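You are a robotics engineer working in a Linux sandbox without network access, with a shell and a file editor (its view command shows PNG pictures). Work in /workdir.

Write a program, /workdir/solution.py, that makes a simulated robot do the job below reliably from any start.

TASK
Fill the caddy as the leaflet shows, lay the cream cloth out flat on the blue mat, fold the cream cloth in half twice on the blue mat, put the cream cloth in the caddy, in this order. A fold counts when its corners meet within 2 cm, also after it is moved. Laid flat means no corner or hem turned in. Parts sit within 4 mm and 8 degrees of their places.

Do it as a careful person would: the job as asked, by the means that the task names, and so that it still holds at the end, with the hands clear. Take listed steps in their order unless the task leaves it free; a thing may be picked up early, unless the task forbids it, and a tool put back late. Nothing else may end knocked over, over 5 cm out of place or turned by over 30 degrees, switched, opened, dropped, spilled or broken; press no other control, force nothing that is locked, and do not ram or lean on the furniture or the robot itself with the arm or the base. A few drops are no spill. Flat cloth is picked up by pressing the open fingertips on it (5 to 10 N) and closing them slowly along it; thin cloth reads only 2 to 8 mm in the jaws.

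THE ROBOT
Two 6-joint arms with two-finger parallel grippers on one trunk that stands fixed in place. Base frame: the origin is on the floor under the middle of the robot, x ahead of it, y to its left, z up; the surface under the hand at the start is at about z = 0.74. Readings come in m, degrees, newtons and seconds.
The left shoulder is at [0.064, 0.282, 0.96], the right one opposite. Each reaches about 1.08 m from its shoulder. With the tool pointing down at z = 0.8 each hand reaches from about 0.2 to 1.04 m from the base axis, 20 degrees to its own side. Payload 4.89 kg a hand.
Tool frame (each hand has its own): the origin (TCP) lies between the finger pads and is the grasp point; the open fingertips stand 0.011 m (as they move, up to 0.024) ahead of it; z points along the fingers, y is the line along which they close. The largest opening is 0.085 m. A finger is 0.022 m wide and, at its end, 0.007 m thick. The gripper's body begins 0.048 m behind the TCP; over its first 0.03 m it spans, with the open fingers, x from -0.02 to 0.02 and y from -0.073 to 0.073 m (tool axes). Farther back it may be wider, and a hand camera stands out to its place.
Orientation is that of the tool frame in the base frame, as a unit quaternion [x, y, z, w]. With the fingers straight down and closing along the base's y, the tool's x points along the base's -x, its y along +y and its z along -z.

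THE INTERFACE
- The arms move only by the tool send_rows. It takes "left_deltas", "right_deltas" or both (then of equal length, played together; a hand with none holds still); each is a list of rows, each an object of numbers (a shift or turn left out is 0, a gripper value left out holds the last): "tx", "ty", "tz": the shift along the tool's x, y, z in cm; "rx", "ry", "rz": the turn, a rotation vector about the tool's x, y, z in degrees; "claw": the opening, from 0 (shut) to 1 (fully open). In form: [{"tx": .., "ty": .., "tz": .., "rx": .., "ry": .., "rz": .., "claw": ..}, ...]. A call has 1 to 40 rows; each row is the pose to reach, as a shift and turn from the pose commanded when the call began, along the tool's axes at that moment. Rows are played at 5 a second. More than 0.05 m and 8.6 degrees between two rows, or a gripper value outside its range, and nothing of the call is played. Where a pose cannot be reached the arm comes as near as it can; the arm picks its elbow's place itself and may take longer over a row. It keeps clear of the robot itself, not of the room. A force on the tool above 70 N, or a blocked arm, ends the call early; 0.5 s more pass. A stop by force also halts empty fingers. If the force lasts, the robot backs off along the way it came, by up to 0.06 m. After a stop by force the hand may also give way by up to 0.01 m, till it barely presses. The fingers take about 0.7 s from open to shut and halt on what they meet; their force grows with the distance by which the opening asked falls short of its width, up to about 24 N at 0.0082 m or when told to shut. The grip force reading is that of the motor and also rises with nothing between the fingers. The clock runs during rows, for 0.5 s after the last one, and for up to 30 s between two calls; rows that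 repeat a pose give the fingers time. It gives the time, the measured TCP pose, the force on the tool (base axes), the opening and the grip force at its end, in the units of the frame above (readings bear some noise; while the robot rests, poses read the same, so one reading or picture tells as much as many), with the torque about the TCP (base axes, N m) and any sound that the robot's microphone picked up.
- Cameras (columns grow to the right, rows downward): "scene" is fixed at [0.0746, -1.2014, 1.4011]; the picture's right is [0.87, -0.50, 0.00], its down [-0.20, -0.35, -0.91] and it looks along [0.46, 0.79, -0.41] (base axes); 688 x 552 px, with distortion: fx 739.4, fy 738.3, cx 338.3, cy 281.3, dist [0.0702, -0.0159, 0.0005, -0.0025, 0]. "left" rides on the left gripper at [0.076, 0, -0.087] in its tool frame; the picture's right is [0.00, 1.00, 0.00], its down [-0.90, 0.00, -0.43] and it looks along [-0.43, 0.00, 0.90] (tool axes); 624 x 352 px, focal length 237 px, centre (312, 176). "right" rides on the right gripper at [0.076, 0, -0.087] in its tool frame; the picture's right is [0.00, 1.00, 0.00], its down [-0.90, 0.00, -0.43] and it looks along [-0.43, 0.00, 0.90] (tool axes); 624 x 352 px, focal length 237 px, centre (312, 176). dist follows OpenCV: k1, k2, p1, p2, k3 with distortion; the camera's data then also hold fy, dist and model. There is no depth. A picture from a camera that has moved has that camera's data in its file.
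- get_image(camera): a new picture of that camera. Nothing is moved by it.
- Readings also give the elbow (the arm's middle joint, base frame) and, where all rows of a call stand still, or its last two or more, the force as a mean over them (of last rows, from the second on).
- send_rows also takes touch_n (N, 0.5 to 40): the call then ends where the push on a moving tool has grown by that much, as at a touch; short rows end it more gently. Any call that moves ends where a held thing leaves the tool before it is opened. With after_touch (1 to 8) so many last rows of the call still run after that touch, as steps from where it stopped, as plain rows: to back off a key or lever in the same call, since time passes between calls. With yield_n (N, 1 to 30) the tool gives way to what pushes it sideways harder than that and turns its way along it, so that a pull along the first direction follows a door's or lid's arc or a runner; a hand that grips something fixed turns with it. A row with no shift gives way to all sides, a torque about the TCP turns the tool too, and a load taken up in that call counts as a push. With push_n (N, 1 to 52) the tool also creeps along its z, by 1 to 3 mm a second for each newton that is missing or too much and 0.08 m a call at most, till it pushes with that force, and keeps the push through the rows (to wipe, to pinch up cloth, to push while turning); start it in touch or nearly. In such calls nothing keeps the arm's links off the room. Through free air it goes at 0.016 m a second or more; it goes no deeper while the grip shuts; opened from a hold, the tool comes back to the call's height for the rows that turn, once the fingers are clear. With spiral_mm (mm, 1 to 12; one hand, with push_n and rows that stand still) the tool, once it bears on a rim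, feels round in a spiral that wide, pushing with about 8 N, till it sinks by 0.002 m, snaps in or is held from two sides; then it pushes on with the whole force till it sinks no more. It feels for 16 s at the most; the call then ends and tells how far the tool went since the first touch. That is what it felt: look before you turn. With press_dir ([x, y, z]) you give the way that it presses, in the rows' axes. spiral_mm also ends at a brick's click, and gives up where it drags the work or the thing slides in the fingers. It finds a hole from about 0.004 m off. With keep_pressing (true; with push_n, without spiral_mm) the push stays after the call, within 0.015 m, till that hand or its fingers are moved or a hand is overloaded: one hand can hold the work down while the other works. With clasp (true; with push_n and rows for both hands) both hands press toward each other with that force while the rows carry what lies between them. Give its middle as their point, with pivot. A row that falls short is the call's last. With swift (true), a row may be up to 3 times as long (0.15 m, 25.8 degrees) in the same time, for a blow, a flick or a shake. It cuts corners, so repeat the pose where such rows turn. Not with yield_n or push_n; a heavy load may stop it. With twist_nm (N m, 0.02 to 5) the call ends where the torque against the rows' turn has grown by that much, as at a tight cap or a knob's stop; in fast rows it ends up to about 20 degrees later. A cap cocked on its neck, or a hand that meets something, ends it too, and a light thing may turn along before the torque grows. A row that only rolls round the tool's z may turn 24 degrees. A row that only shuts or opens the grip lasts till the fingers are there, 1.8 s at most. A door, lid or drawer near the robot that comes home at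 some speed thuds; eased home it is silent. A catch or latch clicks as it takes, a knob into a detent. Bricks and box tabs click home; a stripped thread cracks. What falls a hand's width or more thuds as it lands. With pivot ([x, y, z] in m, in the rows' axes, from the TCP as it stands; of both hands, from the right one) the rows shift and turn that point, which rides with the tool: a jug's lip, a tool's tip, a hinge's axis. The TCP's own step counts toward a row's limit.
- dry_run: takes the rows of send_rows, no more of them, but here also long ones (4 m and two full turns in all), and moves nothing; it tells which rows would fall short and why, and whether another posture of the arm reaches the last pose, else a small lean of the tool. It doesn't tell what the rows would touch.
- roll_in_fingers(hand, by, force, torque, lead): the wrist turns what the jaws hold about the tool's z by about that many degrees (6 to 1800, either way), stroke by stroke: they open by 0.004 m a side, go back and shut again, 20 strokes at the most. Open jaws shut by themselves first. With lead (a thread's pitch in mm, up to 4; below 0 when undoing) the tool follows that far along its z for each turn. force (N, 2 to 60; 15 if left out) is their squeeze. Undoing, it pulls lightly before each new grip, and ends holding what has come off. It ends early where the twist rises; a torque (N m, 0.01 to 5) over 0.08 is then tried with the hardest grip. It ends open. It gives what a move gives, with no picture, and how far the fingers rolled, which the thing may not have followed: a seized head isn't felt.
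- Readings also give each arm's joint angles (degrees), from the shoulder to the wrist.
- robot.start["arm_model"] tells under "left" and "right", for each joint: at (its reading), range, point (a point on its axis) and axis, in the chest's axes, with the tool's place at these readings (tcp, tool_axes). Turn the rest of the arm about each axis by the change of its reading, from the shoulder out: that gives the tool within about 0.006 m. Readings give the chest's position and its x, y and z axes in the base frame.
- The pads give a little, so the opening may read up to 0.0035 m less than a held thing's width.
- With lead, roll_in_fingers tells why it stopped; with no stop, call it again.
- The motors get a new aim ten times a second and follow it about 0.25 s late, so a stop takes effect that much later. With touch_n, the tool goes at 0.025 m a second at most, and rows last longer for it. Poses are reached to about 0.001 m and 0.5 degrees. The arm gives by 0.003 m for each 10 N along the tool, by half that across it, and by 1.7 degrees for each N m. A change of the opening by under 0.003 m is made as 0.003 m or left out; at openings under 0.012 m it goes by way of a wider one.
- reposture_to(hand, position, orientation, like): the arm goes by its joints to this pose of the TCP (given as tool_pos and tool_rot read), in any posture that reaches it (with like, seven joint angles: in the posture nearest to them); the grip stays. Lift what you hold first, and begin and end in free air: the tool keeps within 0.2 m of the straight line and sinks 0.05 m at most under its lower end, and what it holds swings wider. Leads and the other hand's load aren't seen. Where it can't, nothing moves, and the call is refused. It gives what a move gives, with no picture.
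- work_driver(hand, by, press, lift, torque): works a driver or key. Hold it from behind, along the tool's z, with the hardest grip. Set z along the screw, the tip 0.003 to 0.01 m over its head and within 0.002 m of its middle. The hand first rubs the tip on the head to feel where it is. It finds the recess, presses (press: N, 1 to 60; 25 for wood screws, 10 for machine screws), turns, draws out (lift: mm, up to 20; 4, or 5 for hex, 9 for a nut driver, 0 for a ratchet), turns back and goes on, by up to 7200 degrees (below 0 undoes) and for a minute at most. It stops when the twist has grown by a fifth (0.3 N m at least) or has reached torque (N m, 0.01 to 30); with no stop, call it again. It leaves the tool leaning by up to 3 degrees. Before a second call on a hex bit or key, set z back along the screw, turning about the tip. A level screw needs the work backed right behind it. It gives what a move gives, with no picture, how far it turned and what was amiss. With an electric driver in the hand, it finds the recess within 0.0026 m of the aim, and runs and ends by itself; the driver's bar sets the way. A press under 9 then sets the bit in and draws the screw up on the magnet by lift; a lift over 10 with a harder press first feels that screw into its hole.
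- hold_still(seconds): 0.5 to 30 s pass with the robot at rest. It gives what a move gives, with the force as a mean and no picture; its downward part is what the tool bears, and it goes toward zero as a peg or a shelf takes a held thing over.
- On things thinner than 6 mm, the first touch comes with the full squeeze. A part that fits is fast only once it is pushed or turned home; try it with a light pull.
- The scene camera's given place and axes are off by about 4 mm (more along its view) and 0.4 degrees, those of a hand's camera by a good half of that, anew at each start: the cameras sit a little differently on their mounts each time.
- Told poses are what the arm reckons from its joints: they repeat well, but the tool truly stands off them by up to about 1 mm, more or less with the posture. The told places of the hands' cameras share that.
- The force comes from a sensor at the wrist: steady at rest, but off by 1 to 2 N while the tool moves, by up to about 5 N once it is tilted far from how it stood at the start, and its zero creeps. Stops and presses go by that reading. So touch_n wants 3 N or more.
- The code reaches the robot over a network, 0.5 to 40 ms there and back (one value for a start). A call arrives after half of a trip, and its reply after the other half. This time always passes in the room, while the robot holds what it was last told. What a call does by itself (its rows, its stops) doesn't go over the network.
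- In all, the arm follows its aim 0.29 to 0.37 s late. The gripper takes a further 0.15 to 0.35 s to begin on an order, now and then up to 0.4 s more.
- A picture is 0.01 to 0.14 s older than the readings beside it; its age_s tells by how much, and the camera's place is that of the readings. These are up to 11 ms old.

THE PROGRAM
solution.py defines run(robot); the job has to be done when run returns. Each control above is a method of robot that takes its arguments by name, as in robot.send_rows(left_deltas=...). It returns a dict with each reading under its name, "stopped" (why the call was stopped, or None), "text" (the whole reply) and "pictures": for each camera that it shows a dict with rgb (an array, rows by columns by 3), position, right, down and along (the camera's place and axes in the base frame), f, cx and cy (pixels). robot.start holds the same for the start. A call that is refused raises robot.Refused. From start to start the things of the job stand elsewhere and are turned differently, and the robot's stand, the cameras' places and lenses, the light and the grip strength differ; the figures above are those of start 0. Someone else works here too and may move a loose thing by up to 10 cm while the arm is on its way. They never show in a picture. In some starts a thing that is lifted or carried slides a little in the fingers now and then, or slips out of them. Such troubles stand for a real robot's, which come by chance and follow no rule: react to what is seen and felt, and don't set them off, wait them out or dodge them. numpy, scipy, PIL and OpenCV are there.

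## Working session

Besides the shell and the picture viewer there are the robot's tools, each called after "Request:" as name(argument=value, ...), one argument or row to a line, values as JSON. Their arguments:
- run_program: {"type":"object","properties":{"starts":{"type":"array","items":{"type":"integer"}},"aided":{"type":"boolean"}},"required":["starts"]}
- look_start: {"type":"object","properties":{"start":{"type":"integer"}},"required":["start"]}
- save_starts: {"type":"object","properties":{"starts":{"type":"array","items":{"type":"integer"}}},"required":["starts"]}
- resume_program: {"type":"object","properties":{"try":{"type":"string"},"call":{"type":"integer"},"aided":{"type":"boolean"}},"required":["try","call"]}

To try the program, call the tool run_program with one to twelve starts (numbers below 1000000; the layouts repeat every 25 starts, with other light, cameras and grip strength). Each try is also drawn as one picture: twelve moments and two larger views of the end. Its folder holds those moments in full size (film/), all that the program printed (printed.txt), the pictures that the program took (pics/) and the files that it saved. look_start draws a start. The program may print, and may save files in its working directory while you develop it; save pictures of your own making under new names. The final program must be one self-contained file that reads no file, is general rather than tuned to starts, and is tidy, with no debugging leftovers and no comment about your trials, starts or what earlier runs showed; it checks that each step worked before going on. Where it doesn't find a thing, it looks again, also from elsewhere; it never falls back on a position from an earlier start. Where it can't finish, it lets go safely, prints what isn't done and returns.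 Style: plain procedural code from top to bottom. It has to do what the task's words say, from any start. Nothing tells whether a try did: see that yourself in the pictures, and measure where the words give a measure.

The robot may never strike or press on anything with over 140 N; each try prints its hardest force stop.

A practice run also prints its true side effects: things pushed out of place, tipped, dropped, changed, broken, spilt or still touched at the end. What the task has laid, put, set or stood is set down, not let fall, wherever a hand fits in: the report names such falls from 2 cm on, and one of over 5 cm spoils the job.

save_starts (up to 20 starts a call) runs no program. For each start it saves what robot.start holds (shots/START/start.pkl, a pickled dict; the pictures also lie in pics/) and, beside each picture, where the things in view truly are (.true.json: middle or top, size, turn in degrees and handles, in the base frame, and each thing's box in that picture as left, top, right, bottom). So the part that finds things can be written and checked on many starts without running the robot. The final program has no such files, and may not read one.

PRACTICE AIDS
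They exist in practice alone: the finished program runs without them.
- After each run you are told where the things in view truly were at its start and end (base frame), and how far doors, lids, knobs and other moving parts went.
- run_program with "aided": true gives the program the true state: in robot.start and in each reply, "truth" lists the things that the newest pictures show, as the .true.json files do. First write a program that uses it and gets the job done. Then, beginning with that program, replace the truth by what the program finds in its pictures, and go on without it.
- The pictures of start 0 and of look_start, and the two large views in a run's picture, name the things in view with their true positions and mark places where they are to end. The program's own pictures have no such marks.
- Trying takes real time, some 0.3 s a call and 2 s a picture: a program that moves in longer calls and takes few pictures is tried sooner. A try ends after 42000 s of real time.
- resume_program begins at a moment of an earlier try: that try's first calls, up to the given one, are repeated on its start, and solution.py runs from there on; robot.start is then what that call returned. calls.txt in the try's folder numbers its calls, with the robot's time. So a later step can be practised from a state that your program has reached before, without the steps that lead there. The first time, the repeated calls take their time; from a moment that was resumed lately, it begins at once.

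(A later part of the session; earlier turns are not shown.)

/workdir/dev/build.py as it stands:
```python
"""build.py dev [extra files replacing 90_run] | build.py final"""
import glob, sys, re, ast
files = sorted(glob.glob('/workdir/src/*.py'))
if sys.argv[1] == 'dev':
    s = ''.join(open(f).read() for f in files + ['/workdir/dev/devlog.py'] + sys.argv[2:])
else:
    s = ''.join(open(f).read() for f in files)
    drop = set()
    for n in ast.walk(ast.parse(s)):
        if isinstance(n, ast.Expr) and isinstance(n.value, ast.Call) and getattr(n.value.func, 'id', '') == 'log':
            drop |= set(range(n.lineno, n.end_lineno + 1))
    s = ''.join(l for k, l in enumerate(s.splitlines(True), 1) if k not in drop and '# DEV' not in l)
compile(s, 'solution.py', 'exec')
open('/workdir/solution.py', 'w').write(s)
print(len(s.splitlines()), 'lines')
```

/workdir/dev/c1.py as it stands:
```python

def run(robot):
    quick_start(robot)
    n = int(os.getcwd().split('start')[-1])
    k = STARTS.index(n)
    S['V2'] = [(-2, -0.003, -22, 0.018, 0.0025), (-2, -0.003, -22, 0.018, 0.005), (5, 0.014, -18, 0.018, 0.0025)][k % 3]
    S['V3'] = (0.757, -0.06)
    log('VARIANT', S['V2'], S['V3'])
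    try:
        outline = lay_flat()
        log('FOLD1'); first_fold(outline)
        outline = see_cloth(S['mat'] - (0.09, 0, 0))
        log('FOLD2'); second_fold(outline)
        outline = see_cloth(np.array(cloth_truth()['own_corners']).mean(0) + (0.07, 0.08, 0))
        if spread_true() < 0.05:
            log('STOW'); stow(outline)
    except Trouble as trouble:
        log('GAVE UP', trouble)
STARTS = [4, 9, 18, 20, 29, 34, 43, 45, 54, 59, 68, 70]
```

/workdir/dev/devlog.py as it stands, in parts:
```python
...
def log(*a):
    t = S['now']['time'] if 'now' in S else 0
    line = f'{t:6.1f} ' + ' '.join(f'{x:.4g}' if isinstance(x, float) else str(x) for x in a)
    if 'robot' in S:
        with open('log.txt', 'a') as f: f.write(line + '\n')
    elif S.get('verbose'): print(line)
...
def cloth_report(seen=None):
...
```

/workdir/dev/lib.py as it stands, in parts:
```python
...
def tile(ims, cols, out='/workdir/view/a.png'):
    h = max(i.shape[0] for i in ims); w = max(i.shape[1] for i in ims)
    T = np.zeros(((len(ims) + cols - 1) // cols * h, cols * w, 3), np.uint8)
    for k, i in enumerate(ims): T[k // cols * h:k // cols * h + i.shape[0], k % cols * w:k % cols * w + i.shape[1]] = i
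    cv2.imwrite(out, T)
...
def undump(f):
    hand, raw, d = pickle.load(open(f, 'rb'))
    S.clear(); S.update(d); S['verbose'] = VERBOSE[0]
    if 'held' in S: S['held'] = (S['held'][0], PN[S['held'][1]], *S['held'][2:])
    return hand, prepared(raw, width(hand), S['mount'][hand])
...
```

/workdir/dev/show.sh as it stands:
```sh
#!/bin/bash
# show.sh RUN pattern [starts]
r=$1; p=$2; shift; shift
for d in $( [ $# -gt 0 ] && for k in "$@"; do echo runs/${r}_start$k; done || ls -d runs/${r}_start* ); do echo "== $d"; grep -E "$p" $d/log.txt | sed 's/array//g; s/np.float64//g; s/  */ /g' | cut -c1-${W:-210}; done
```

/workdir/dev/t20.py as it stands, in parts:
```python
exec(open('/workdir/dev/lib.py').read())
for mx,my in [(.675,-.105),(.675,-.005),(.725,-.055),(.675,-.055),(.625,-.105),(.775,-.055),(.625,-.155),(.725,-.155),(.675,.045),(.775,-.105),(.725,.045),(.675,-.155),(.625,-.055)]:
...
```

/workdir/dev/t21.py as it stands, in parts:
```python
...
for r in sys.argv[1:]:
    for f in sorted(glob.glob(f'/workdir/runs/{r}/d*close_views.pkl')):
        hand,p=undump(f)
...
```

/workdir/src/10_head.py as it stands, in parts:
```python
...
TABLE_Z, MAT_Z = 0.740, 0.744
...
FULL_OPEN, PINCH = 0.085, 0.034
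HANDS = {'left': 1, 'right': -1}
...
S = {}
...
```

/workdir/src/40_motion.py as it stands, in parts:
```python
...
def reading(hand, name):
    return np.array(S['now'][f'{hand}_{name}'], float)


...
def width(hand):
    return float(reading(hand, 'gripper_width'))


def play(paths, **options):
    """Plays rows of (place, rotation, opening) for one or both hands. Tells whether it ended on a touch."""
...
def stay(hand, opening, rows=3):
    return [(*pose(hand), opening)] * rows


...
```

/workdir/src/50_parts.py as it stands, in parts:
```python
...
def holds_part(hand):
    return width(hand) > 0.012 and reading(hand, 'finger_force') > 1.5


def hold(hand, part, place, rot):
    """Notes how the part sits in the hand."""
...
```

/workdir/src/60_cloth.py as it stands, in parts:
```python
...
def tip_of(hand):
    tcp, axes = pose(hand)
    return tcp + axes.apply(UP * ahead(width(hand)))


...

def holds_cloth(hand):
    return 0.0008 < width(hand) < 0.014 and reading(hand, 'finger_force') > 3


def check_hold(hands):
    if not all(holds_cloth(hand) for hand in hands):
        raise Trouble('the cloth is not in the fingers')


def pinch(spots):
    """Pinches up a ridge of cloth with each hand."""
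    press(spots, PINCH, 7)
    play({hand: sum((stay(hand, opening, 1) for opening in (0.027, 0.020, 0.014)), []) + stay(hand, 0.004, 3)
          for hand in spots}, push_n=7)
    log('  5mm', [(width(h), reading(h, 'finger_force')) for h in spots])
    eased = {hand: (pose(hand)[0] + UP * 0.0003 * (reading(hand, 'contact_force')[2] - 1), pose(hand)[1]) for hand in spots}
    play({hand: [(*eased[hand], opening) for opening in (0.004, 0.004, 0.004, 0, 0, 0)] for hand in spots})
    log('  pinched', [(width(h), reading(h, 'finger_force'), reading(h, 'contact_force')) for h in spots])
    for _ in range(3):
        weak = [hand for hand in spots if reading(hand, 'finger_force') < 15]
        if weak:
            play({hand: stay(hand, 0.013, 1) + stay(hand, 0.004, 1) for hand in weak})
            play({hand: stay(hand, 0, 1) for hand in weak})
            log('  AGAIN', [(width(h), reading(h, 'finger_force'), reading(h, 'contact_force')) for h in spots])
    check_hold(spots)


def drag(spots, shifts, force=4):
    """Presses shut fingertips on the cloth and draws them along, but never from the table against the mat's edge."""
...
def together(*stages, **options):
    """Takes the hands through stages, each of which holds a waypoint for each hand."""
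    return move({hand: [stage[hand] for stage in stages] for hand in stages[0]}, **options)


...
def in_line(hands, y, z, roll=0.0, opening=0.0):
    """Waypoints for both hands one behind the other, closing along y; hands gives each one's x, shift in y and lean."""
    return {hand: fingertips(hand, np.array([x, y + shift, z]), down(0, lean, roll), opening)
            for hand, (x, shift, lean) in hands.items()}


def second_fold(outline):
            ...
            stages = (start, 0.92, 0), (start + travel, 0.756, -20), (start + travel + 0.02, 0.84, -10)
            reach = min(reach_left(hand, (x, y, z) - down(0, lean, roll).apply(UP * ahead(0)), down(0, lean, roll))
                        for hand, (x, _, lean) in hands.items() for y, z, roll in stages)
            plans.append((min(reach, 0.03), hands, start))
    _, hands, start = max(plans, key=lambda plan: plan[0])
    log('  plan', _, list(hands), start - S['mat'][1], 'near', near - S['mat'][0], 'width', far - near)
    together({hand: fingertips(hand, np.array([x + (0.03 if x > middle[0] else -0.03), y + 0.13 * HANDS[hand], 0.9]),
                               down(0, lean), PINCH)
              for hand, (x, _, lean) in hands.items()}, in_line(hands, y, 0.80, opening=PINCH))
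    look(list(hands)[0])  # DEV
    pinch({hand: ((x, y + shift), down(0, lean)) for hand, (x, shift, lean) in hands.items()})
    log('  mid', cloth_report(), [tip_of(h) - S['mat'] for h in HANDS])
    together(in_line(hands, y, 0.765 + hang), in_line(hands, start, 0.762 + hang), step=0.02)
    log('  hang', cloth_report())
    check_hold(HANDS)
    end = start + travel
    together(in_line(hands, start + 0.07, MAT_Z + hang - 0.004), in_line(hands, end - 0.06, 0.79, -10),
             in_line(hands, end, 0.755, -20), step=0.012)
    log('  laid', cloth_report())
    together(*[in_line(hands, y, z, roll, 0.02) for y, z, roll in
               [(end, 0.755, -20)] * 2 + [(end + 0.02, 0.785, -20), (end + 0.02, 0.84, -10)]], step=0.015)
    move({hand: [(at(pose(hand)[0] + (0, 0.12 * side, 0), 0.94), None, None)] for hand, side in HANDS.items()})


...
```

```bash
cd /workdir && W=200 dev/show.sh 043 'cloth|hang|GAVE' 68; ls runs/043_start68/*.pkl | head -30; cat > dev/t22.py <<'E'
exec(open('/workdir/dev/lib.py').read())
ims=[]
for pat in sys.argv[2:]:
    for f in sorted(glob.glob('/workdir/runs/'+pat)):
        hand,p=undump(f); ims.append(p['rgb'][...,::-1].astype(np.uint8).copy()); cv2.putText(ims[-1],f.split('/')[-2][4:]+' '+f.split('/')[-1][:4]+' '+hand,(5,15),0,.5,(0,255,0))
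tile(ims,int(sys.argv[1]))
E
python3 dev/t22.py 3 '043_start68/d01[02468]*' '043_start68/d020*'
```

```text
== runs/043_start68
 27.4 cloth 0.08198 true [[-228, 195, -46], [20, 175, 1], [34, 516, -3], [-231, 535, -29]] open 0.96 top 0.745 sides 253 341 267 340 seen-true [[13, -5], [0, 1], [-1, 0], [16, -3]]
 41.6 hang true [[-231, -162, 19], [-207, -171, 221], [-206, 156, 190], [-241, 177, 24]] open 0.16 top 1.003 sides 204 328 171 339
 53.0 cloth 0.06752 true [[-167, -162, 1], [35, -172, 2], [29, 160, 1], [-161, 180, 1]] open 0.76 top 0.77 sides 202 332 191 342 seen-true [[0, 2], [0, 1], [16, -2], [0, 0]]
 65.6 cloth 0.08473 true [[-156, -165, 1], [123, -179, 1], [84, 150, 1], [-146, 177, 1]] open 0.93 top 0.758 sides 279 331 232 342 seen-true [[0, 1], [0, 1], [20, -2], [0, 0]]
 76.8 cloth 0.08554 true [[-137, -152, 1], [139, -177, 1], [105, 150, 4], [-114, 189, 1]] open 0.94 top 0.757 sides 277 329 222 342 seen-true [[0, 2], [2, 2], [27, 3], [-1, -1]]
 89.8 cloth 0.0849 true [[-109, -141, 1], [168, -173, 1], [140, 155, 3], [-78, 197, 1]] open 0.94 top 0.757 sides 279 329 222 339 seen-true [[0, 1], [1, 2], [29, 3], [0, 0]]
 104.3 hang true [[-236, -126, 35], [-194, -161, 233], [-209, 170, 208], [-231, 213, 73]] open 0.14 top 1.002 sides 205 332 143 341
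 117.0 cloth 0.06098 true [[-145, -130, 1], [43, -159, 1], [52, 168, 1], [-113, 210, 1]] open 0.67 top 0.77 sides 190 327 170 342 seen-true [[0, 1], [1, 3], [14, -2], [0, 0]]
 131.6 cloth 0.08661 true [[-112, -131, 1], [162, -160, 1], [160, 175, 1], [-88, 210, 1]] open 0.97 top 0.756 sides 276 335 250 342 seen-true [[0, 2], [1, 2], [14, -2], [0, 0]]
 134.0 GAVE UP stopped in row 7 (left hand): the force on the tool passed its limit at 70 N (the readings are from after the stop); the commanded pose is now the measured one
runs/043_start68/d001_calibrate.pkl
runs/043_start68/d002_calibrate.pkl
runs/043_start68/d003_calibrate.pkl
runs/043_start68/d004_calibrate.pkl
runs/043_start68/d005_calibrate.pkl
runs/043_start68/d006_calibrate.pkl
runs/043_start68/d007_first_found.pkl
runs/043_start68/d008_see_cloth.pkl
runs/043_start68/d009_see_cloth.pkl
runs/043_start68/d010_see_cloth.pkl
runs/043_start68/d011_see_cloth.pkl
runs/043_start68/d012_see_cloth.pkl
runs/043_start68/d013_see_cloth.pkl
runs/043_start68/d014_see_cloth.pkl
runs/043_start68/d015_see_cloth.pkl
runs/043_start68/d016_see_cloth.pkl
runs/043_start68/d017_see_cloth.pkl
runs/043_start68/d018_see_cloth.pkl
runs/043_start68/d019_see_cloth.pkl
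runs/043_start68/d020_see_cloth.pkl
runs/043_start68/d021_see_cloth.pkl
```

View /workdir/view/a.png

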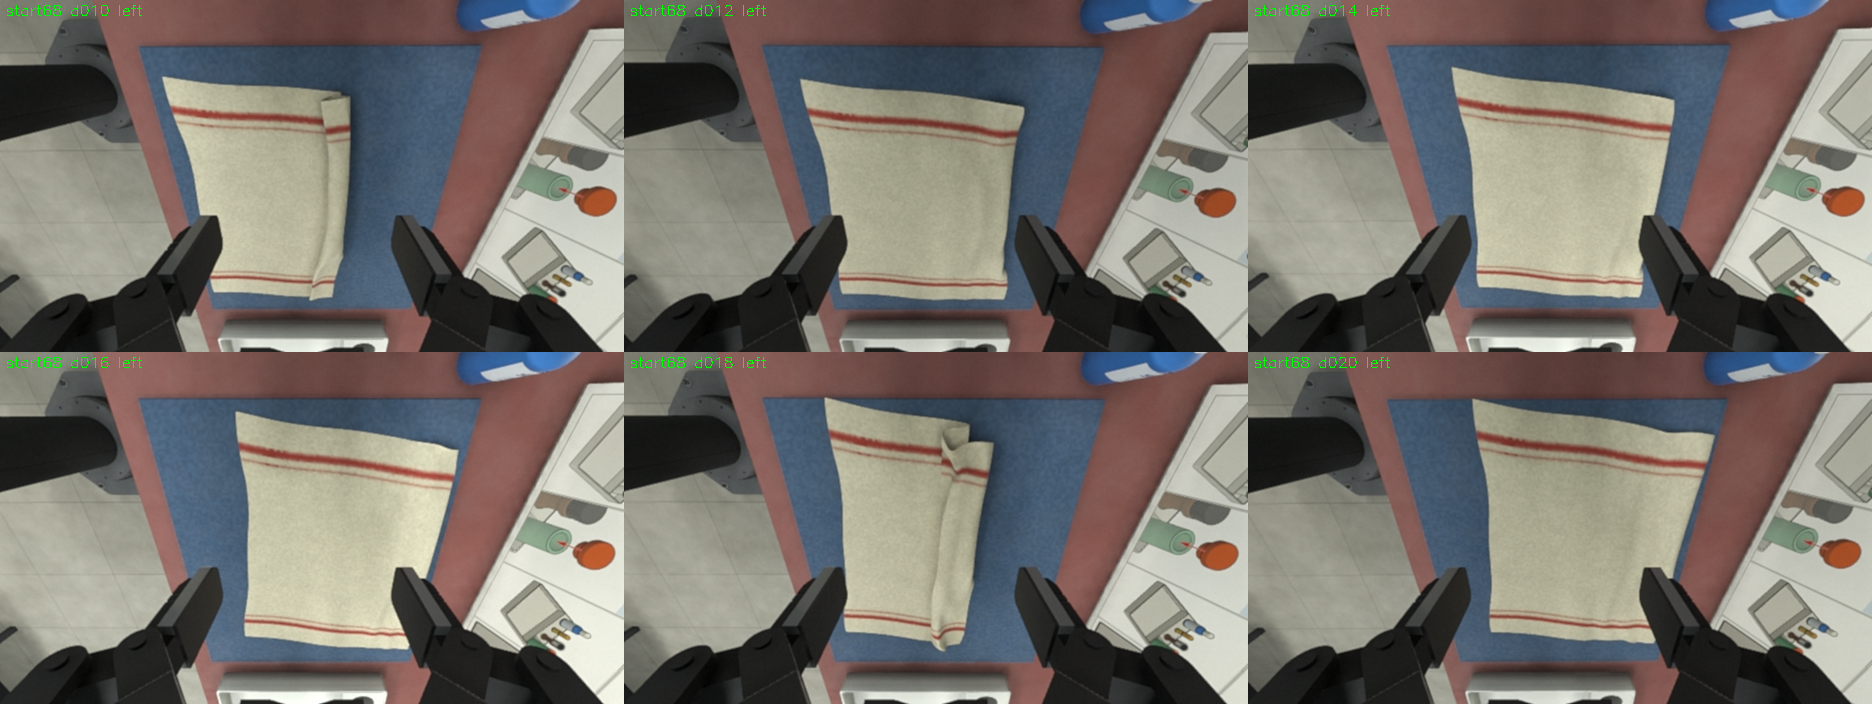

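```bash
cd /workdir
python3 - <<'E'
p='src/60_cloth.py'; s=open(p).read()
a=s.index("    eased = {hand"); b=s.index("    check_hold(spots)\n\n\ndef drag")
s=s[:a]+"""    play({hand: stay(hand, 0, 1) for hand in spots})
    log('  pinched', [(width(h), reading(h, 'finger_force')) for h in spots])
"""+s[b:]
s=s.replace("    log('  5mm', [(width(h), reading(h, 'finger_force')) for h in spots])\n","")
s=s.replace("reading(hand, 'finger_force') > 3\n\n\ndef check_hold","reading(hand, 'finger_force') > 1.5\n\n\ndef check_hold")
old=s[s.index("    together(in_line(hands, y, 0.765 + hang), in_line(hands, start, 0.762"):s.index("    together(*[in_line(hands, y, z, roll, 0.02)")]
s=s.replace(old,"""    for lead, extra in S['paths']:  # DEV
        together(in_line(hands, tip_of('left')[1], 0.765 + hang), in_line(hands, start, 0.762 + hang), step=0.02)
        log('  hang', cloth_report(), [(width(h), reading(h, 'finger_force')) for h in hands])
        check_hold(HANDS)
        end = start + hang + lead + extra
        together(in_line(hands, start + lead, MAT_Z + hang), in_line(hands, end - 0.03 - extra, 0.79, -10),
                 in_line(hands, end, 0.755, -20), step=0.012)
        log('  laid', lead, extra, cloth_report())
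""")
s=s.replace("in_line(hands, y, 0.80, opening=PINCH))","in_line(hands, y, 0.80, opening=PINCH))")
s=s.replace("def holds_cloth","def holds_cloth")
open(p,'w').write(s)
p='dev/c1.py'; s=open(p).read()
import re
s=re.sub(r"S\['V2'\] = .*\n","S['V2'] = (-2, -0.002, -22, 0.018, [-0.003, 0, 0.003][k % 3])\n    S['paths'] = [(0.02, 0.04), (0.06, 0.025), (0.06, 0.0), (0.04, 0.02)]\n",s)
open(p,'w').write(s)
E
grep -n "None\b.*0\]\|def side_by_side\|opening=0.0" src/60_cloth.py; sed -n '/^def pinch/,/^def drag/p' src/60_cloth.py; python3 dev/build.py dev dev/c1.py
```

```text
69:def side_by_side(x, y, z, spread, lean=0.0, opening=0.0):
189:def in_line(hands, y, z, roll=0.0, opening=0.0):
265:    def over_bin(y, z, roll=0, opening=0.0):
def pinch(spots):
    """Pinches up a ridge of cloth with each hand."""
    press(spots, PINCH, 7)
    play({hand: sum((stay(hand, opening, 1) for opening in (0.027, 0.020, 0.014)), []) + stay(hand, 0.004, 3)
          for hand in spots}, push_n=7)
    play({hand: stay(hand, 0, 1) for hand in spots})
    log('  pinched', [(width(h), reading(h, 'finger_force')) for h in spots])
    check_hold(spots)


def drag(spots, shifts, force=4):
1412 lines
```

Request:
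run_program(
  starts=[4,9,18,20,29,34,43,45,54,59,68,70],
  aided=true,
)

```text
start 4: the program ran to its end; ended at 178 s after 76 calls; force stops 0; side effects: none; picture: runs/044_start4/film.png
truly, at the start (base frame, m): blue starch bottle middle [0.716, 0.271, 0.803], turned 68.0 degrees; yellow stain stick middle [0.926, 0.381, 0.786], turned 6.0 degrees; round clothes brush middle [0.797, 0.227, 0.793], turned 91.0 degrees; green lint roll middle [0.858, 0.297, 0.79], turned -24.0 degrees; orange stopper middle [0.736, 0.377, 0.752], turned -155.0 degrees; cream cloth middle [0.567, 0.287, 0.739], its own corners [[0.445, 0.455, 0.701], [0.443, 0.12, 0.715], [0.709, 0.124, 0.745], [0.696, 0.456, 0.741]], 94% lying open; blue mat top [0.675, -0.055, 0.744], turned -90.0 degrees; caddy top [0.623, -0.425, 0.744], turned -90.0 degrees; caddy middle [0.66, -0.425, 0.772], turned -90.0 degrees
truly, at the end (base frame, m): blue starch bottle middle [0.716, 0.271, 0.803], turned 68.0 degrees; yellow stain stick middle [0.926, 0.381, 0.786], turned 6.0 degrees; round clothes brush middle [0.797, 0.227, 0.793], turned 91.0 degrees; green lint roll middle [0.858, 0.297, 0.79], turned -24.0 degrees; orange stopper middle [0.736, 0.377, 0.752], turned -155.0 degrees; cream cloth middle [0.611, -0.416, 0.752], its own corners [[0.509, -0.366, 0.792], [0.562, -0.518, 0.753], [0.57, -0.513, 0.746], [0.557, -0.508, 0.749]], 31% lying open; blue mat top [0.675, -0.055, 0.744], turned -90.0 degrees; caddy top [0.623, -0.425, 0.744], turned -90.0 degrees; caddy middle [0.66, -0.425, 0.772], turned -90.0 degrees

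start 9: the program ran to its end; ended at 184 s after 85 calls; force stops 0; side effects: none; picture: runs/044_start9/film.png
truly, at the start (base frame, m): blue starch bottle middle [0.924, 0.105, 0.803], turned -161.0 degrees; yellow stain stick middle [0.784, 0.079, 0.786], turned 73.0 degrees; round clothes brush middle [0.828, 0.219, 0.793], turned -81.0 degrees; green lint roll middle [0.817, 0.144, 0.79], turned 40.0 degrees; orange stopper middle [0.915, 0.241, 0.752], turned -5.0 degrees; cream cloth middle [0.639, 0.214, 0.74], its own corners [[0.511, 0.404, 0.741], [0.489, 0.065, 0.719], [0.758, 0.03, 0.745], [0.791, 0.369, 0.741]], 100% lying open; blue mat top [0.725, -0.155, 0.744], turned -90.0 degrees; caddy top [0.673, -0.525, 0.744], turned -90.0 degrees
truly, at the end (base frame, m): blue starch bottle middle [0.924, 0.105, 0.803], turned -161.0 degrees; yellow stain stick middle [0.784, 0.079, 0.786], turned 73.0 degrees; round clothes brush middle [0.828, 0.219, 0.793], turned -81.0 degrees; green lint roll middle [0.817, 0.144, 0.79], turned 40.0 degrees; orange stopper middle [0.915, 0.241, 0.752], turned -5.0 degrees; cream cloth middle [0.672, -0.525, 0.751], its own corners [[0.565, -0.515, 0.766], [0.638, -0.605, 0.746], [0.626, -0.601, 0.749], [0.61, -0.603, 0.746]], 29% lying open; blue mat top [0.725, -0.155, 0.744], turned -90.0 degrees; caddy top [0.673, -0.525, 0.744], turned -90.0 degrees; caddy middle [0.71, -0.525, 0.772], turned -90.0 degrees

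start 18: the program ran to its end; ended at 187 s after 76 calls; force stops 0; side effects: none; picture: runs/044_start18/film.png
truly, at the start (base frame, m): blue starch bottle middle [0.941, 0.138, 0.803], turned 56.0 degrees; yellow stain stick middle [0.891, 0.354, 0.786], turned -137.0 degrees; round clothes brush middle [0.9, 0.267, 0.793], turned 124.0 degrees; green lint roll middle [0.96, 0.354, 0.79], turned 3.0 degrees; orange stopper middle [0.848, 0.174, 0.752], turned -172.0 degrees; cream cloth middle [0.667, 0.247, 0.739], its own corners [[0.544, 0.43, 0.715], [0.547, 0.09, 0.698], [0.795, 0.07, 0.745], [0.809, 0.411, 0.741]], 96% lying open; blue mat top [0.775, -0.105, 0.744], turned -90.0 degrees; caddy top [0.723, -0.475, 0.744], turned -90.0 degrees
truly, at the end (base frame, m): blue starch bottle middle [0.941, 0.138, 0.803], turned 56.0 degrees; yellow stain stick middle [0.891, 0.354, 0.786], turned -137.0 degrees; round clothes brush middle [0.9, 0.267, 0.793], turned 124.0 degrees; green lint roll middle [0.96, 0.354, 0.79], turned 3.0 degrees; orange stopper middle [0.848, 0.174, 0.752], turned -172.0 degrees; cream cloth middle [0.722, -0.485, 0.752], its own corners [[0.661, -0.568, 0.747], [0.685, -0.57, 0.745], [0.686, -0.563, 0.751], [0.681, -0.564, 0.747]], 24% lying open; blue mat top [0.775, -0.105, 0.744], turned -90.0 degrees; caddy top [0.723, -0.475, 0.744], turned -90.0 degrees; caddy middle [0.76, -0.475, 0.772], turned -90.0 degrees

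start 20: the program ran to its end; ended at 182 s after 77 calls; force stops 0; side effects: none; picture: runs/044_start20/film.png
truly, at the start (base frame, m): blue starch bottle middle [0.93, 0.282, 0.803], turned 66.0 degrees; yellow stain stick middle [0.836, 0.348, 0.786], turned -12.0 degrees; round clothes brush middle [1.017, 0.3, 0.793], turned 179.0 degrees; green lint roll middle [0.861, 0.459, 0.79], turned 57.0 degrees; orange stopper middle [0.775, 0.333, 0.752], turned 77.0 degrees; cream cloth middle [0.623, 0.387, 0.74], its own corners [[0.493, 0.566, 0.716], [0.491, 0.226, 0.713], [0.757, 0.215, 0.745], [0.761, 0.555, 0.741]], 100% lying open; blue mat top [0.725, 0.045, 0.744], turned -90.0 degrees; caddy top [0.673, -0.325, 0.744], turned -90.0 degrees; caddy middle [0.71, -0.325, 0.772], turned -90.0 degrees
truly, at the end (base frame, m): blue starch bottle middle [0.93, 0.282, 0.803], turned 66.0 degrees; yellow stain stick middle [0.836, 0.348, 0.786], turned -12.0 degrees; round clothes brush middle [1.017, 0.3, 0.793], turned 179.0 degrees; orange stopper middle [0.775, 0.333, 0.752], turned 77.0 degrees; cream cloth middle [0.66, -0.336, 0.752], its own corners [[0.608, -0.414, 0.746], [0.622, -0.419, 0.745], [0.618, -0.419, 0.746], [0.623, -0.411, 0.748]], 23% lying open; blue mat top [0.725, 0.045, 0.744], turned -90.0 degrees; caddy top [0.673, -0.325, 0.744], turned -90.0 degrees; caddy middle [0.71, -0.325, 0.772], turned -90.0 degrees

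start 29: the program ran to its end; ended at 195 s after 83 calls; force stops 0; side effects: none; picture: runs/044_start29/film.png
truly, at the start (base frame, m): blue starch bottle middle [0.716, 0.271, 0.803], turned 68.0 degrees; yellow stain stick middle [0.926, 0.381, 0.786], turned 6.0 degrees; round clothes brush middle [0.797, 0.227, 0.793], turned 91.0 degrees; green lint roll middle [0.858, 0.297, 0.79], turned -24.0 degrees; orange stopper middle [0.736, 0.377, 0.752], turned -155.0 degrees; cream cloth middle [0.567, 0.287, 0.739], its own corners [[0.445, 0.455, 0.701], [0.443, 0.12, 0.715], [0.709, 0.124, 0.745], [0.696, 0.456, 0.741]], 94% lying open; blue mat top [0.675, -0.055, 0.744], turned -90.0 degrees; caddy top [0.623, -0.425, 0.744], turned -90.0 degrees; caddy middle [0.66, -0.425, 0.772], turned -90.0 degrees
truly, at the end (base frame, m): blue starch bottle middle [0.716, 0.271, 0.803], turned 68.0 degrees; yellow stain stick middle [0.926, 0.381, 0.786], turned 6.0 degrees; round clothes brush middle [0.797, 0.227, 0.793], turned 91.0 degrees; green lint roll middle [0.858, 0.297, 0.79], turned -24.0 degrees; orange stopper middle [0.736, 0.377, 0.752], turned -155.0 degrees; cream cloth middle [0.622, -0.438, 0.752], its own corners [[0.557, -0.508, 0.746], [0.567, -0.514, 0.75], [0.571, -0.509, 0.745], [0.562, -0.509, 0.749]], 25% lying open; blue mat top [0.675, -0.055, 0.744], turned -90.0 degrees; caddy top [0.623, -0.425, 0.744], turned -90.0 degrees; caddy middle [0.66, -0.425, 0.772], turned -90.0 degrees

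start 34: the program ran to its end; ended at 184 s after 77 calls; force stops 0; side effects: none; picture: runs/044_start34/film.png
truly, at the start (base frame, m): blue starch bottle middle [0.924, 0.105, 0.803], turned -161.0 degrees; yellow stain stick middle [0.784, 0.079, 0.786], turned 73.0 degrees; round clothes brush middle [0.828, 0.219, 0.793], turned -81.0 degrees; green lint roll middle [0.817, 0.144, 0.79], turned 40.0 degrees; orange stopper middle [0.915, 0.241, 0.752], turned -5.0 degrees; cream cloth middle [0.639, 0.214, 0.74], its own corners [[0.511, 0.404, 0.741], [0.489, 0.065, 0.719], [0.758, 0.03, 0.745], [0.791, 0.369, 0.741]], 100% lying open; blue mat top [0.725, -0.155, 0.744], turned -90.0 degrees; caddy top [0.673, -0.525, 0.744], turned -90.0 degrees
truly, at the end (base frame, m): blue starch bottle middle [0.924, 0.105, 0.803], turned -161.0 degrees; yellow stain stick middle [0.784, 0.079, 0.786], turned 73.0 degrees; round clothes brush middle [0.828, 0.219, 0.793], turned -81.0 degrees; green lint roll middle [0.817, 0.144, 0.79], turned 40.0 degrees; orange stopper middle [0.915, 0.241, 0.752], turned -5.0 degrees; cream cloth middle [0.667, -0.54, 0.753], its own corners [[0.606, -0.607, 0.746], [0.623, -0.612, 0.749], [0.617, -0.612, 0.746], [0.613, -0.609, 0.747]], 24% lying open; blue mat top [0.725, -0.155, 0.744], turned -90.0 degrees; caddy top [0.673, -0.525, 0.744], turned -90.0 degrees; caddy middle [0.71, -0.525, 0.772], turned -90.0 degrees

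start 43: the program ran to its end; ended at 109 s after 56 calls; force stops 0; side effects: pressing cloth is still touched; picture: runs/044_start43/film.png
truly, at the start (base frame, m): blue starch bottle middle [0.941, 0.137, 0.803], turned 56.0 degrees; yellow stain stick middle [0.891, 0.354, 0.786], turned -137.0 degrees; round clothes brush middle [0.9, 0.267, 0.793], turned 124.0 degrees; green lint roll middle [0.96, 0.353, 0.79], turned 3.0 degrees; orange stopper middle [0.848, 0.174, 0.752], turned -172.0 degrees; cream cloth middle [0.668, 0.247, 0.739], its own corners [[0.544, 0.43, 0.715], [0.547, 0.09, 0.698], [0.795, 0.07, 0.745], [0.809, 0.411, 0.741]], 96% lying open; blue mat top [0.775, -0.105, 0.744], turned -90.0 degrees; caddy top [0.723, -0.475, 0.744], turned -90.0 degrees
truly, at the end (base frame, m): blue starch bottle middle [0.941, 0.137, 0.803], turned 56.0 degrees; yellow stain stick middle [0.891, 0.354, 0.786], turned -137.0 degrees; round clothes brush middle [0.9, 0.267, 0.793], turned 124.0 degrees; green lint roll middle [0.96, 0.353, 0.79], turned 3.0 degrees; orange stopper middle [0.848, 0.174, 0.752], turned -172.0 degrees; cream cloth middle [0.698, -0.105, 0.785], its own corners [[0.63, 0.008, 0.746], [0.64, -0.18, 0.745], [0.641, -0.207, 0.745], [0.637, 0.001, 0.745]], 30% lying open; blue mat top [0.775, -0.105, 0.744], turned -90.0 degrees; caddy top [0.723, -0.475, 0.744], turned -90.0 degrees; caddy middle [0.76, -0.475, 0.772], turned -90.0 degrees; leaflet middle [1.132, -0.101, 0.873], turned -96.0 degrees

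start 45: the program ran to its end; ended at 178 s after 76 calls; force stops 0; side effects: none; picture: runs/044_start45/film.png
truly, at the start (base frame, m): blue starch bottle middle [0.93, 0.282, 0.803], turned 66.0 degrees; yellow stain stick middle [0.836, 0.348, 0.786], turned -12.0 degrees; round clothes brush middle [1.017, 0.3, 0.793], turned 179.0 degrees; green lint roll middle [0.861, 0.459, 0.79], turned 57.0 degrees; orange stopper middle [0.775, 0.333, 0.752], turned 77.0 degrees; cream cloth middle [0.623, 0.387, 0.74], its own corners [[0.493, 0.566, 0.716], [0.491, 0.226, 0.713], [0.757, 0.215, 0.745], [0.761, 0.555, 0.741]], 100% lying open; blue mat top [0.725, 0.045, 0.744], turned -90.0 degrees; caddy top [0.673, -0.325, 0.744], turned -90.0 degrees
truly, at the end (base frame, m): blue starch bottle middle [0.93, 0.282, 0.803], turned 66.0 degrees; yellow stain stick middle [0.836, 0.348, 0.786], turned -12.0 degrees; round clothes brush middle [1.017, 0.3, 0.793], turned 179.0 degrees; green lint roll middle [0.861, 0.459, 0.79], turned 57.0 degrees; orange stopper middle [0.775, 0.333, 0.752], turned 77.0 degrees; cream cloth middle [0.678, -0.336, 0.752], its own corners [[0.636, -0.41, 0.746], [0.618, -0.431, 0.757], [0.627, -0.429, 0.749], [0.648, -0.409, 0.747]], 25% lying open; blue mat top [0.725, 0.045, 0.744], turned -90.0 degrees; caddy top [0.673, -0.325, 0.744], turned -90.0 degrees; caddy middle [0.71, -0.325, 0.772], turned -90.0 degrees

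start 54: the program ran to its end; ended at 171 s after 76 calls; force stops 0; side effects: none; picture: runs/044_start54/film.png
truly, at the start (base frame, m): blue starch bottle middle [0.716, 0.271, 0.803], turned 68.0 degrees; yellow stain stick middle [0.926, 0.381, 0.786], turned 6.0 degrees; round clothes brush middle [0.797, 0.227, 0.793], turned 91.0 degrees; green lint roll middle [0.858, 0.297, 0.79], turned -24.0 degrees; orange stopper middle [0.736, 0.377, 0.752], turned -155.0 degrees; cream cloth middle [0.567, 0.287, 0.739], its own corners [[0.445, 0.455, 0.701], [0.443, 0.12, 0.715], [0.709, 0.124, 0.745], [0.696, 0.456, 0.741]], 94% lying open; blue mat top [0.675, -0.055, 0.744], turned -90.0 degrees; caddy top [0.623, -0.425, 0.744], turned -90.0 degrees; caddy middle [0.66, -0.425, 0.772], turned -90.0 degrees
truly, at the end (base frame, m): blue starch bottle middle [0.716, 0.271, 0.803], turned 68.0 degrees; yellow stain stick middle [0.926, 0.381, 0.786], turned 6.0 degrees; round clothes brush middle [0.797, 0.227, 0.793], turned 91.0 degrees; green lint roll middle [0.858, 0.297, 0.79], turned -24.0 degrees; orange stopper middle [0.736, 0.377, 0.752], turned -155.0 degrees; cream cloth middle [0.615, -0.436, 0.753], its own corners [[0.56, -0.515, 0.747], [0.57, -0.514, 0.745], [0.574, -0.511, 0.752], [0.56, -0.517, 0.75]], 24% lying open; blue mat top [0.675, -0.055, 0.744], turned -90.0 degrees; caddy top [0.623, -0.425, 0.744], turned -90.0 degrees; caddy middle [0.66, -0.425, 0.772], turned -90.0 degrees

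start 59: the program ran to its end; ended at 39 s after 23 calls; force stops 0; side effects: pressing cloth is still touched; picture: runs/044_start59/film.png
truly, at the start (base frame, m): blue starch bottle middle [0.924, 0.105, 0.803], turned -161.0 degrees; yellow stain stick middle [0.784, 0.079, 0.786], turned 73.0 degrees; round clothes brush middle [0.828, 0.219, 0.793], turned -81.0 degrees; green lint roll middle [0.817, 0.144, 0.79], turned 40.0 degrees; orange stopper middle [0.915, 0.241, 0.752], turned -5.0 degrees; cream cloth middle [0.639, 0.214, 0.74], its own corners [[0.511, 0.404, 0.741], [0.489, 0.065, 0.719], [0.758, 0.03, 0.745], [0.791, 0.369, 0.741]], 100% lying open; blue mat top [0.725, -0.155, 0.744], turned -90.0 degrees; caddy top [0.673, -0.525, 0.744], turned -90.0 degrees; caddy middle [0.71, -0.525, 0.772], turned -90.0 degrees
truly, at the end (base frame, m): blue starch bottle middle [0.924, 0.105, 0.803], turned -161.0 degrees; yellow stain stick middle [0.784, 0.079, 0.786], turned 73.0 degrees; round clothes brush middle [0.828, 0.219, 0.793], turned -81.0 degrees; green lint roll middle [0.817, 0.144, 0.79], turned 40.0 degrees; orange stopper middle [0.915, 0.241, 0.752], turned -5.0 degrees; cream cloth middle [0.649, 0.215, 0.741], its own corners [[0.529, 0.407, 0.741], [0.49, 0.067, 0.736], [0.76, 0.035, 0.752], [0.775, 0.371, 0.741]], 96% lying open; blue mat top [0.725, -0.155, 0.744], turned -90.0 degrees; caddy top [0.673, -0.525, 0.744], turned -90.0 degrees; leaflet middle [1.049, -0.188, 0.873], turned -94.0 degrees

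start 68: the program ran to its end; ended at 131 s after 77 calls; force stops 0; side effects: caddy starch is still touched; picture: runs/044_start68/film.png
truly, at the start (base frame, m): blue starch bottle middle [0.941, 0.137, 0.803], turned 56.0 degrees; yellow stain stick middle [0.891, 0.354, 0.786], turned -137.0 degrees; round clothes brush middle [0.9, 0.267, 0.793], turned 124.0 degrees; green lint roll middle [0.96, 0.353, 0.79], turned 3.0 degrees; orange stopper middle [0.848, 0.174, 0.752], turned -172.0 degrees; cream cloth middle [0.668, 0.247, 0.739], its own corners [[0.544, 0.43, 0.715], [0.547, 0.09, 0.698], [0.795, 0.07, 0.745], [0.809, 0.411, 0.741]], 96% lying open; blue mat top [0.775, -0.105, 0.744], turned -90.0 degrees; caddy top [0.723, -0.475, 0.744], turned -90.0 degrees
truly, at the end (base frame, m): blue starch bottle middle [0.955, 0.136, 0.803], turned 48.0 degrees; yellow stain stick middle [0.891, 0.354, 0.786], turned -137.0 degrees; round clothes brush middle [0.9, 0.267, 0.793], turned 124.0 degrees; green lint roll middle [0.96, 0.353, 0.79], turned 3.0 degrees; orange stopper middle [0.848, 0.174, 0.752], turned -172.0 degrees; cream cloth middle [0.804, -0.094, 0.745], its own corners [[0.67, 0.09, 0.745], [0.654, -0.25, 0.745], [0.93, -0.273, 0.745], [0.918, 0.061, 0.745]], 96% lying open; blue mat top [0.775, -0.105, 0.744], turned -90.0 degrees; caddy top [0.723, -0.475, 0.744], turned -90.0 degrees; caddy middle [0.76, -0.475, 0.772], turned -90.0 degrees; leaflet middle [1.132, -0.101, 0.873], turned -96.0 degrees

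start 70: the program ran to its end; ended at 183 s after 79 calls; force stops 0; side effects: none; picture: runs/044_start70/film.png
truly, at the start (base frame, m): blue starch bottle middle [0.93, 0.282, 0.803], turned 66.0 degrees; yellow stain stick middle [0.836, 0.348, 0.786], turned -12.0 degrees; round clothes brush middle [1.017, 0.3, 0.793], turned 179.0 degrees; green lint roll middle [0.861, 0.459, 0.79], turned 57.0 degrees; orange stopper middle [0.775, 0.333, 0.752], turned 77.0 degrees; cream cloth middle [0.623, 0.387, 0.74], its own corners [[0.493, 0.566, 0.716], [0.491, 0.226, 0.713], [0.757, 0.215, 0.745], [0.761, 0.555, 0.741]], 100% lying open; blue mat top [0.725, 0.045, 0.744], turned -90.0 degrees; caddy top [0.673, -0.325, 0.744], turned -90.0 degrees
truly, at the end (base frame, m): blue starch bottle middle [0.93, 0.282, 0.803], turned 66.0 degrees; yellow stain stick middle [0.836, 0.348, 0.786], turned -12.0 degrees; round clothes brush middle [1.017, 0.3, 0.793], turned 179.0 degrees; green lint roll middle [0.861, 0.459, 0.79], turned 57.0 degrees; orange stopper middle [0.775, 0.333, 0.752], turned 77.0 degrees; cream cloth middle [0.657, -0.328, 0.752], its own corners [[0.563, -0.285, 0.78], [0.605, -0.429, 0.746], [0.621, -0.424, 0.746], [0.615, -0.422, 0.746]], 30% lying open; blue mat top [0.725, 0.045, 0.744], turned -90.0 degrees; caddy top [0.673, -0.325, 0.744], turned -90.0 degrees; caddy middle [0.71, -0.325, 0.772], turned -90.0 degrees
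```

```bash
cd /workdir && W=190 dev/show.sh 044 'VARIANT|FOLD2|pinched|mid |hang|laid [0-9.]* [0-9.]* (at|true)|cloth .*(at |PAIRS)|END|gathered|GAVE' | awk '/==/{p=0;h=0;printf "%s ",$0} /VARIANT/{print $7} /GAVE/{print;next} /FOLD2/{p=1;next} /hang/{if(h++)next} p' | sed 's/true.*PAIRS/PAIRS/; s/ \[(\[-0.*//; s/at \[[^]]*\] //; s/top 0.//' | cut -c7-
```

```text
s/044_start18 0.003)
 pinched [(0.0016, (26.6)), (0.0038, (4.1))]
 mid PAIRS [-2. 5.] [-4. 16.]
 laid 0.02 0.04 [[6, -5, 1], [7, -2, 0], [4, 3, 0], [-18, 4, -1]] 767 SPREAD 26
 laid 0.06 0.025 [[3, -3, 1], [8, -2, 0], [5, 3, 0], [-14, 2, -1]] 77 SPREAD 22
 laid 0.06 0 [[6, -5, 0], [9, -3, 0], [3, 2, 0], [-19, 6, -1]] 768 SPREAD 29
 laid 0.04 0.02 [[6, -5, 0], [9, -2, 0], [3, 3, 0], [-17, 5, -1]] 768 SPREAD 27
 cloth 0.02406 [[6, -5, 1], [9, -3, 0], [3, 3, 0], [-17, 5, -1]] 764 SPREAD 27
 gathered 0.0038 27.1 [[5, 1, -7], [8, 5, 2], [1, 6, 3], [-12, -11, 3]] 772 SPREAD 25
 laid 0.0038 27.3 [[5, 0, -6], [9, 4, 3], [2, 4, 5], [-14, -9, 0]] 785 SPREAD 27
 END [[7, -4, -2], [8, 3, 4], [3, 2, 0], [-17, -2, 0]] 781 SPREAD 26
s/044_start20 -0.003)
 pinched [(0.0033, (4.2)), (0.0022, (37.))]
 mid PAIRS [2. 9.] [-1. 12.]
 laid 0.02 0.04 [[-1, -8, 0], [-11, -3, 0], [13, 3, 0], [-1, 8, 0]] 773 SPREAD 25
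 laid 0.06 0.025 [[3, -6, 0], [-7, -4, 0], [11, 2, 0], [-6, 7, 0]] 773 SPREAD 19
 laid 0.06 0 [[4, -11, 0], [-8, -10, 0], [10, 7, 0], [-8, 12, 0]] 775 SPREAD 26
 laid 0.04 0.02 [[11, -8, 0], [-4, -4, 1], [8, 3, 0], [-14, 10, 0]] 771 SPREAD 31
 cloth 0.02338 [[11, -8, 0], [-4, -4, 1], [8, 3, 0], [-14, 10, 0]] 771 SPREAD 31
 gathered 0.0041 13.5 [[5, -2, -3], [-5, -2, 0], [5, 3, -2], [-6, -1, 3]] 773 SPREAD 13
 laid 0.0037 13.7 [[5, 0, -3], [-4, -1, 1], [5, 3, 0], [-8, -1, 4]] 784 SPREAD 15
 END [[4, -3, -1], [0, -3, 0], [5, 5, 2], [-10, 2, 0]] 775 SPREAD 15
s/044_start29 0)
 pinched [(0.004, (3.8)), (0.0053, (5.))]
 mid PAIRS [-1. 4.] [-3. 10.]
 laid 0.02 0.04 [[7, -3, 0], [5, -5, -1], [-1, 6, 0], [-10, 3, -1]] 768 SPREAD 18
 laid 0.06 0.025 [[7, -4, 0], [7, -7, -1], [-2, 7, 0], [-10, 4, -1]] 767 SPREAD 20
 laid 0.06 0 [[4, -8, 0], [4, -10, -1], [0, 9, 0], [-10, 9, -1]] 768 SPREAD 24
 laid 0.04 0.02 [[5, -4, 0], [5, -7, -1], [-4, 6, 0], [-8, 4, -1]] 768 SPREAD 17
 cloth 0.02362 [[5, -4, 0], [5, -7, -1], [-3, 6, 0], [-7, 4, -1]] 772 SPREAD 16
 gathered 0.0073 4.6 [[5, 2, 0], [5, 2, -3], [0, -2, 4], [-9, -2, -1]] 771 SPREAD 14
 laid 0.0044 30.9 [[6, -1, 4], [4, 2, -1], [-1, -2, 1], [-9, 0, -5]] 782 SPREAD 18
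 END [[3, -4, 2], [7, 1, -3], [-2, 1, 1], [-7, 2, -2]] 773 SPREAD 14
s/044_start34 0.003)
 pinched [(0.0016, (32.7)), (0.0016, (33.1))]
 mid PAIRS [0. 8.] [-3. 12.]
 laid 0.02 0.04 [[9, -2, 1], [2, -4, 0], [-3, 3, 0], [-7, 3, 0]] 773 SPREAD 17
 laid 0.06 0.025 [[13, -4, 0], [3, -4, 1], [-10, 3, 0], [-5, 5, 0]] 772 SPREAD 24
 laid 0.06 0 [[15, -4, 0], [5, -4, 1], [-7, 3, -1], [-13, 5, -1]] 772 SPREAD 29
 laid 0.04 0.02 [[12, -4, 0], [3, -4, 1], [-5, 3, 0], [-10, 4, 0]] 77 SPREAD 23
 cloth 0.02344 [[12, -4, 0], [3, -4, 1], [-5, 3, 0], [-10, 4, 0]] 767 SPREAD 23
 gathered 0.0064 6.1 [[9, 3, 2], [3, 1, -3], [-2, -2, 4], [-9, -3, -3]] 773 SPREAD 20
 laid 0.004 32.6 [[9, 2, 4], [2, 2, 0], [-2, 1, 6], [-8, -6, -8]] 783 SPREAD 22
 END [[8, -2, 2], [2, -2, -1], [-2, 1, 0], [-9, 3, -1]] 773 SPREAD 18
s/044_start4 -0.003)
 pinched [(0.0017, (33.9)), (0.0048, (4.4))]
 mid PAIRS [-1. 3.] [-3. 12.]
 laid 0.02 0.04 [[3, 5, 0], [6, -2, 0], [-4, 6, 0], [-4, -10, -1]] 767 SPREAD 17
 laid 0.06 0.025 [[2, 6, 0], [8, -3, 0], [-4, 7, 0], [-4, -9, -1]] 768 SPREAD 16
 laid 0.06 0 [[1, 6, 0], [8, -5, 0], [-5, 8, 0], [-5, -9, -1]] 769 SPREAD 18
 laid 0.04 0.02 [[2, 6, 0], [7, -4, 0], [-5, 7, 0], [-6, -9, -1]] 768 SPREAD 17
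 cloth 0.02245 [[2, 6, 0], [8, -4, 0], [-4, 7, 0], [-5, -9, -1]] 768 SPREAD 17
 gathered 0.006 6.0 [[-1, 10, 13], [4, -1, -7], [-6, 7, 1], [2, -17, -8]] 781 SPREAD 34
 laid 0.0055 3.3 PAIRS [-6. 7.] [-49. 117.]
 END PAIRS [-8. -5.] [-48. 142.]
s/044_start43 -0.003)
 pinched [(0.0056, (4.1)), (0.0027, (14.3))]
 mid PAIRS [-3. 13.] [-4. 12.]
 GAVE UP stopped in row 6 (left hand): the held thing left the tool; the commanded pose is now the measured one
s/044_start45 0)
 pinched [(0.0017, (39.7)), (0.0045, (5.1))]
 mid PAIRS [-3. 3.] [ 0. 19.]
 laid 0.02 0.04 [[-15, 0, 1], [-8, -4, 0], [19, 5, 0], [3, -1, 0]] 771 SPREAD 34
 laid 0.06 0.025 [[-18, 3, -1], [-9, -5, 0], [22, 3, 0], [5, -2, 0]] 772 SPREAD 40
 laid 0.06 0 [[-20, 4, -1], [-8, -5, 0], [22, 4, 1], [6, -2, 0]] 77 SPREAD 42
 laid 0.04 0.02 [[-21, 5, -1], [-8, -5, 0], [21, 3, 0], [8, -4, 0]] 771 SPREAD 42
 cloth 0.02544 [[-21, 5, -1], [-8, -5, 0], [21, 3, 0], [8, -4, 0]] 764 SPREAD 42
 gathered 0.0039 39.9 [[-10, -13, 14], [-7, -4, -4], [13, 9, -4], [3, 9, -5]] 777 SPREAD 37
 laid 0.0039 39.5 [[-10, -12, 14], [-7, -4, -4], [12, 9, -4], [3, 9, -5]] 786 SPREAD 35
 END [[-14, -11, 7], [-5, -9, -1], [16, 11, -3], [4, 10, -4]] 776 SPREAD 39
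s/044_start54 0.003)
pinched [(0.0012, (32.9)), (0.0015, (33.2))]
mid PAIRS [-2. 5.] [-3. 13.]
 laid 0.02 0.04 [[5, -6, 0], [6, -1, 0], [-5, 5, 0], [-5, 1, -1]] 772 SPREAD 15
 laid 0.06 0.025 [[5, -6, -1], [8, 2, 0], [-7, 5, 0], [-8, 0, -1]] 77 SPREAD 16
 laid 0.06 0 [[6, -9, 0], [10, -2, 0], [-6, 2, 1], [-11, 11, 0]] 771 SPREAD 26
 laid 0.04 0.02 [[6, -6, -1], [9, 1, 0], [-7, 5, 0], [-6, 1, -1]] 772 SPREAD 17
 cloth 0.02401 [[5, -6, -1], [8, 1, 0], [-7, 5, 0], [-7, 1, -1]] 773 SPREAD 16
 gathered 0.0063 18.4 [[5, 3, -2], [7, 8, 6], [-3, -5, 3], [-8, -6, -6]] 775 SPREAD 23
 laid 0.0039 33.1 [[6, -1, 0], [7, 9, 6], [-3, -8, 4], [-11, -1, -9]] 784 SPREAD 25
 END [[4, 0, -3], [8, 3, 4], [-6, -3, 2], [-6, -1, -1]] 783 SPREAD 15
s/044_start59 -0.003)
GAVE UP the cloth is not in the fingers
s/044_start68 0)
 GAVE UP the left hand fell short of its goal
s/044_start70 0.003)
 pinched [(0.0018, (34.3)), (0.0046, (5.8))]
 mid PAIRS [-2. 2.] [ 0. 17.]
 laid 0.02 0.04 [[-4, 2, 0], [7, -2, 0], [5, 5, 0], [-9, -4, -1]] 771 SPREAD 17
 laid 0.06 0.025 [[-9, 7, -1], [7, -1, 0], [3, 5, 0], [-1, -10, -1]] 768 SPREAD 19
 laid 0.06 0 [[-10, 8, -1], [8, -1, 0], [4, 4, 0], [-1, -11, -1]] 768 SPREAD 21
 laid 0.04 0.02 [[-8, 5, -1], [8, 0, 0], [3, 5, 0], [-1, -10, -1]] 768 SPREAD 17
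 cloth 0.02291 [[-8, 5, -1], [8, -1, 0], [3, 5, 0], [-1, -10, -1]] 768 SPREAD 17
 gathered 0.0038 5.2 [[-10, -8, 7], [6, -2, -6], [-3, 1, 1], [6, 9, -4]] 779 SPREAD 26
 laid 0.0038 5.1 PAIRS [-10. -7.] [-54. 119.]
 END PAIRS [-16. -5.] [-52. 137.]
s/044_start9 0)
 pinched [(0.0015, (42.9)), (0.0053, (6.1))]
 mid PAIRS [-2. 7.] [-3. 12.]
 laid 0.02 0.04 [[15, -5, 0], [8, -7, -1], [-8, 8, 0], [-16, 4, -1]] 772 SPREAD 33
 laid 0.06 0.025 [[19, -9, 0], [10, -6, 0], [-12, 9, 1], [-17, 5, 0]] 774 SPREAD 39
 laid 0.06 0 [[19, -10, 0], [10, -7, 0], [-14, 10, 1], [-14, 6, 0]] 772 SPREAD 39
 laid 0.04 0.02 [[20, -9, 0], [11, -7, 0], [-14, 9, 1], [-16, 6, 0]] 77 SPREAD 39
 cloth 0.02412 [[19, -9, 0], [11, -7, 0], [-14, 9, 1], [-16, 6, 0]] 765 SPREAD 38
 gathered 0.0047 4.7 [[13, 8, -4], [3, 8, -6], [-4, -1, 4], [-14, -15, 7]] 771 SPREAD 37
 laid 0.0031 42.9 [[25, -15, -2], [17, -14, -1], [5, -28, 1], [-47, 56, 4]] 782 SPREAD 101
 END [[28, -24, -6], [16, -20, -3], [0, -22, -6], [-45, 66, 14]] 772 SPREAD 118
```

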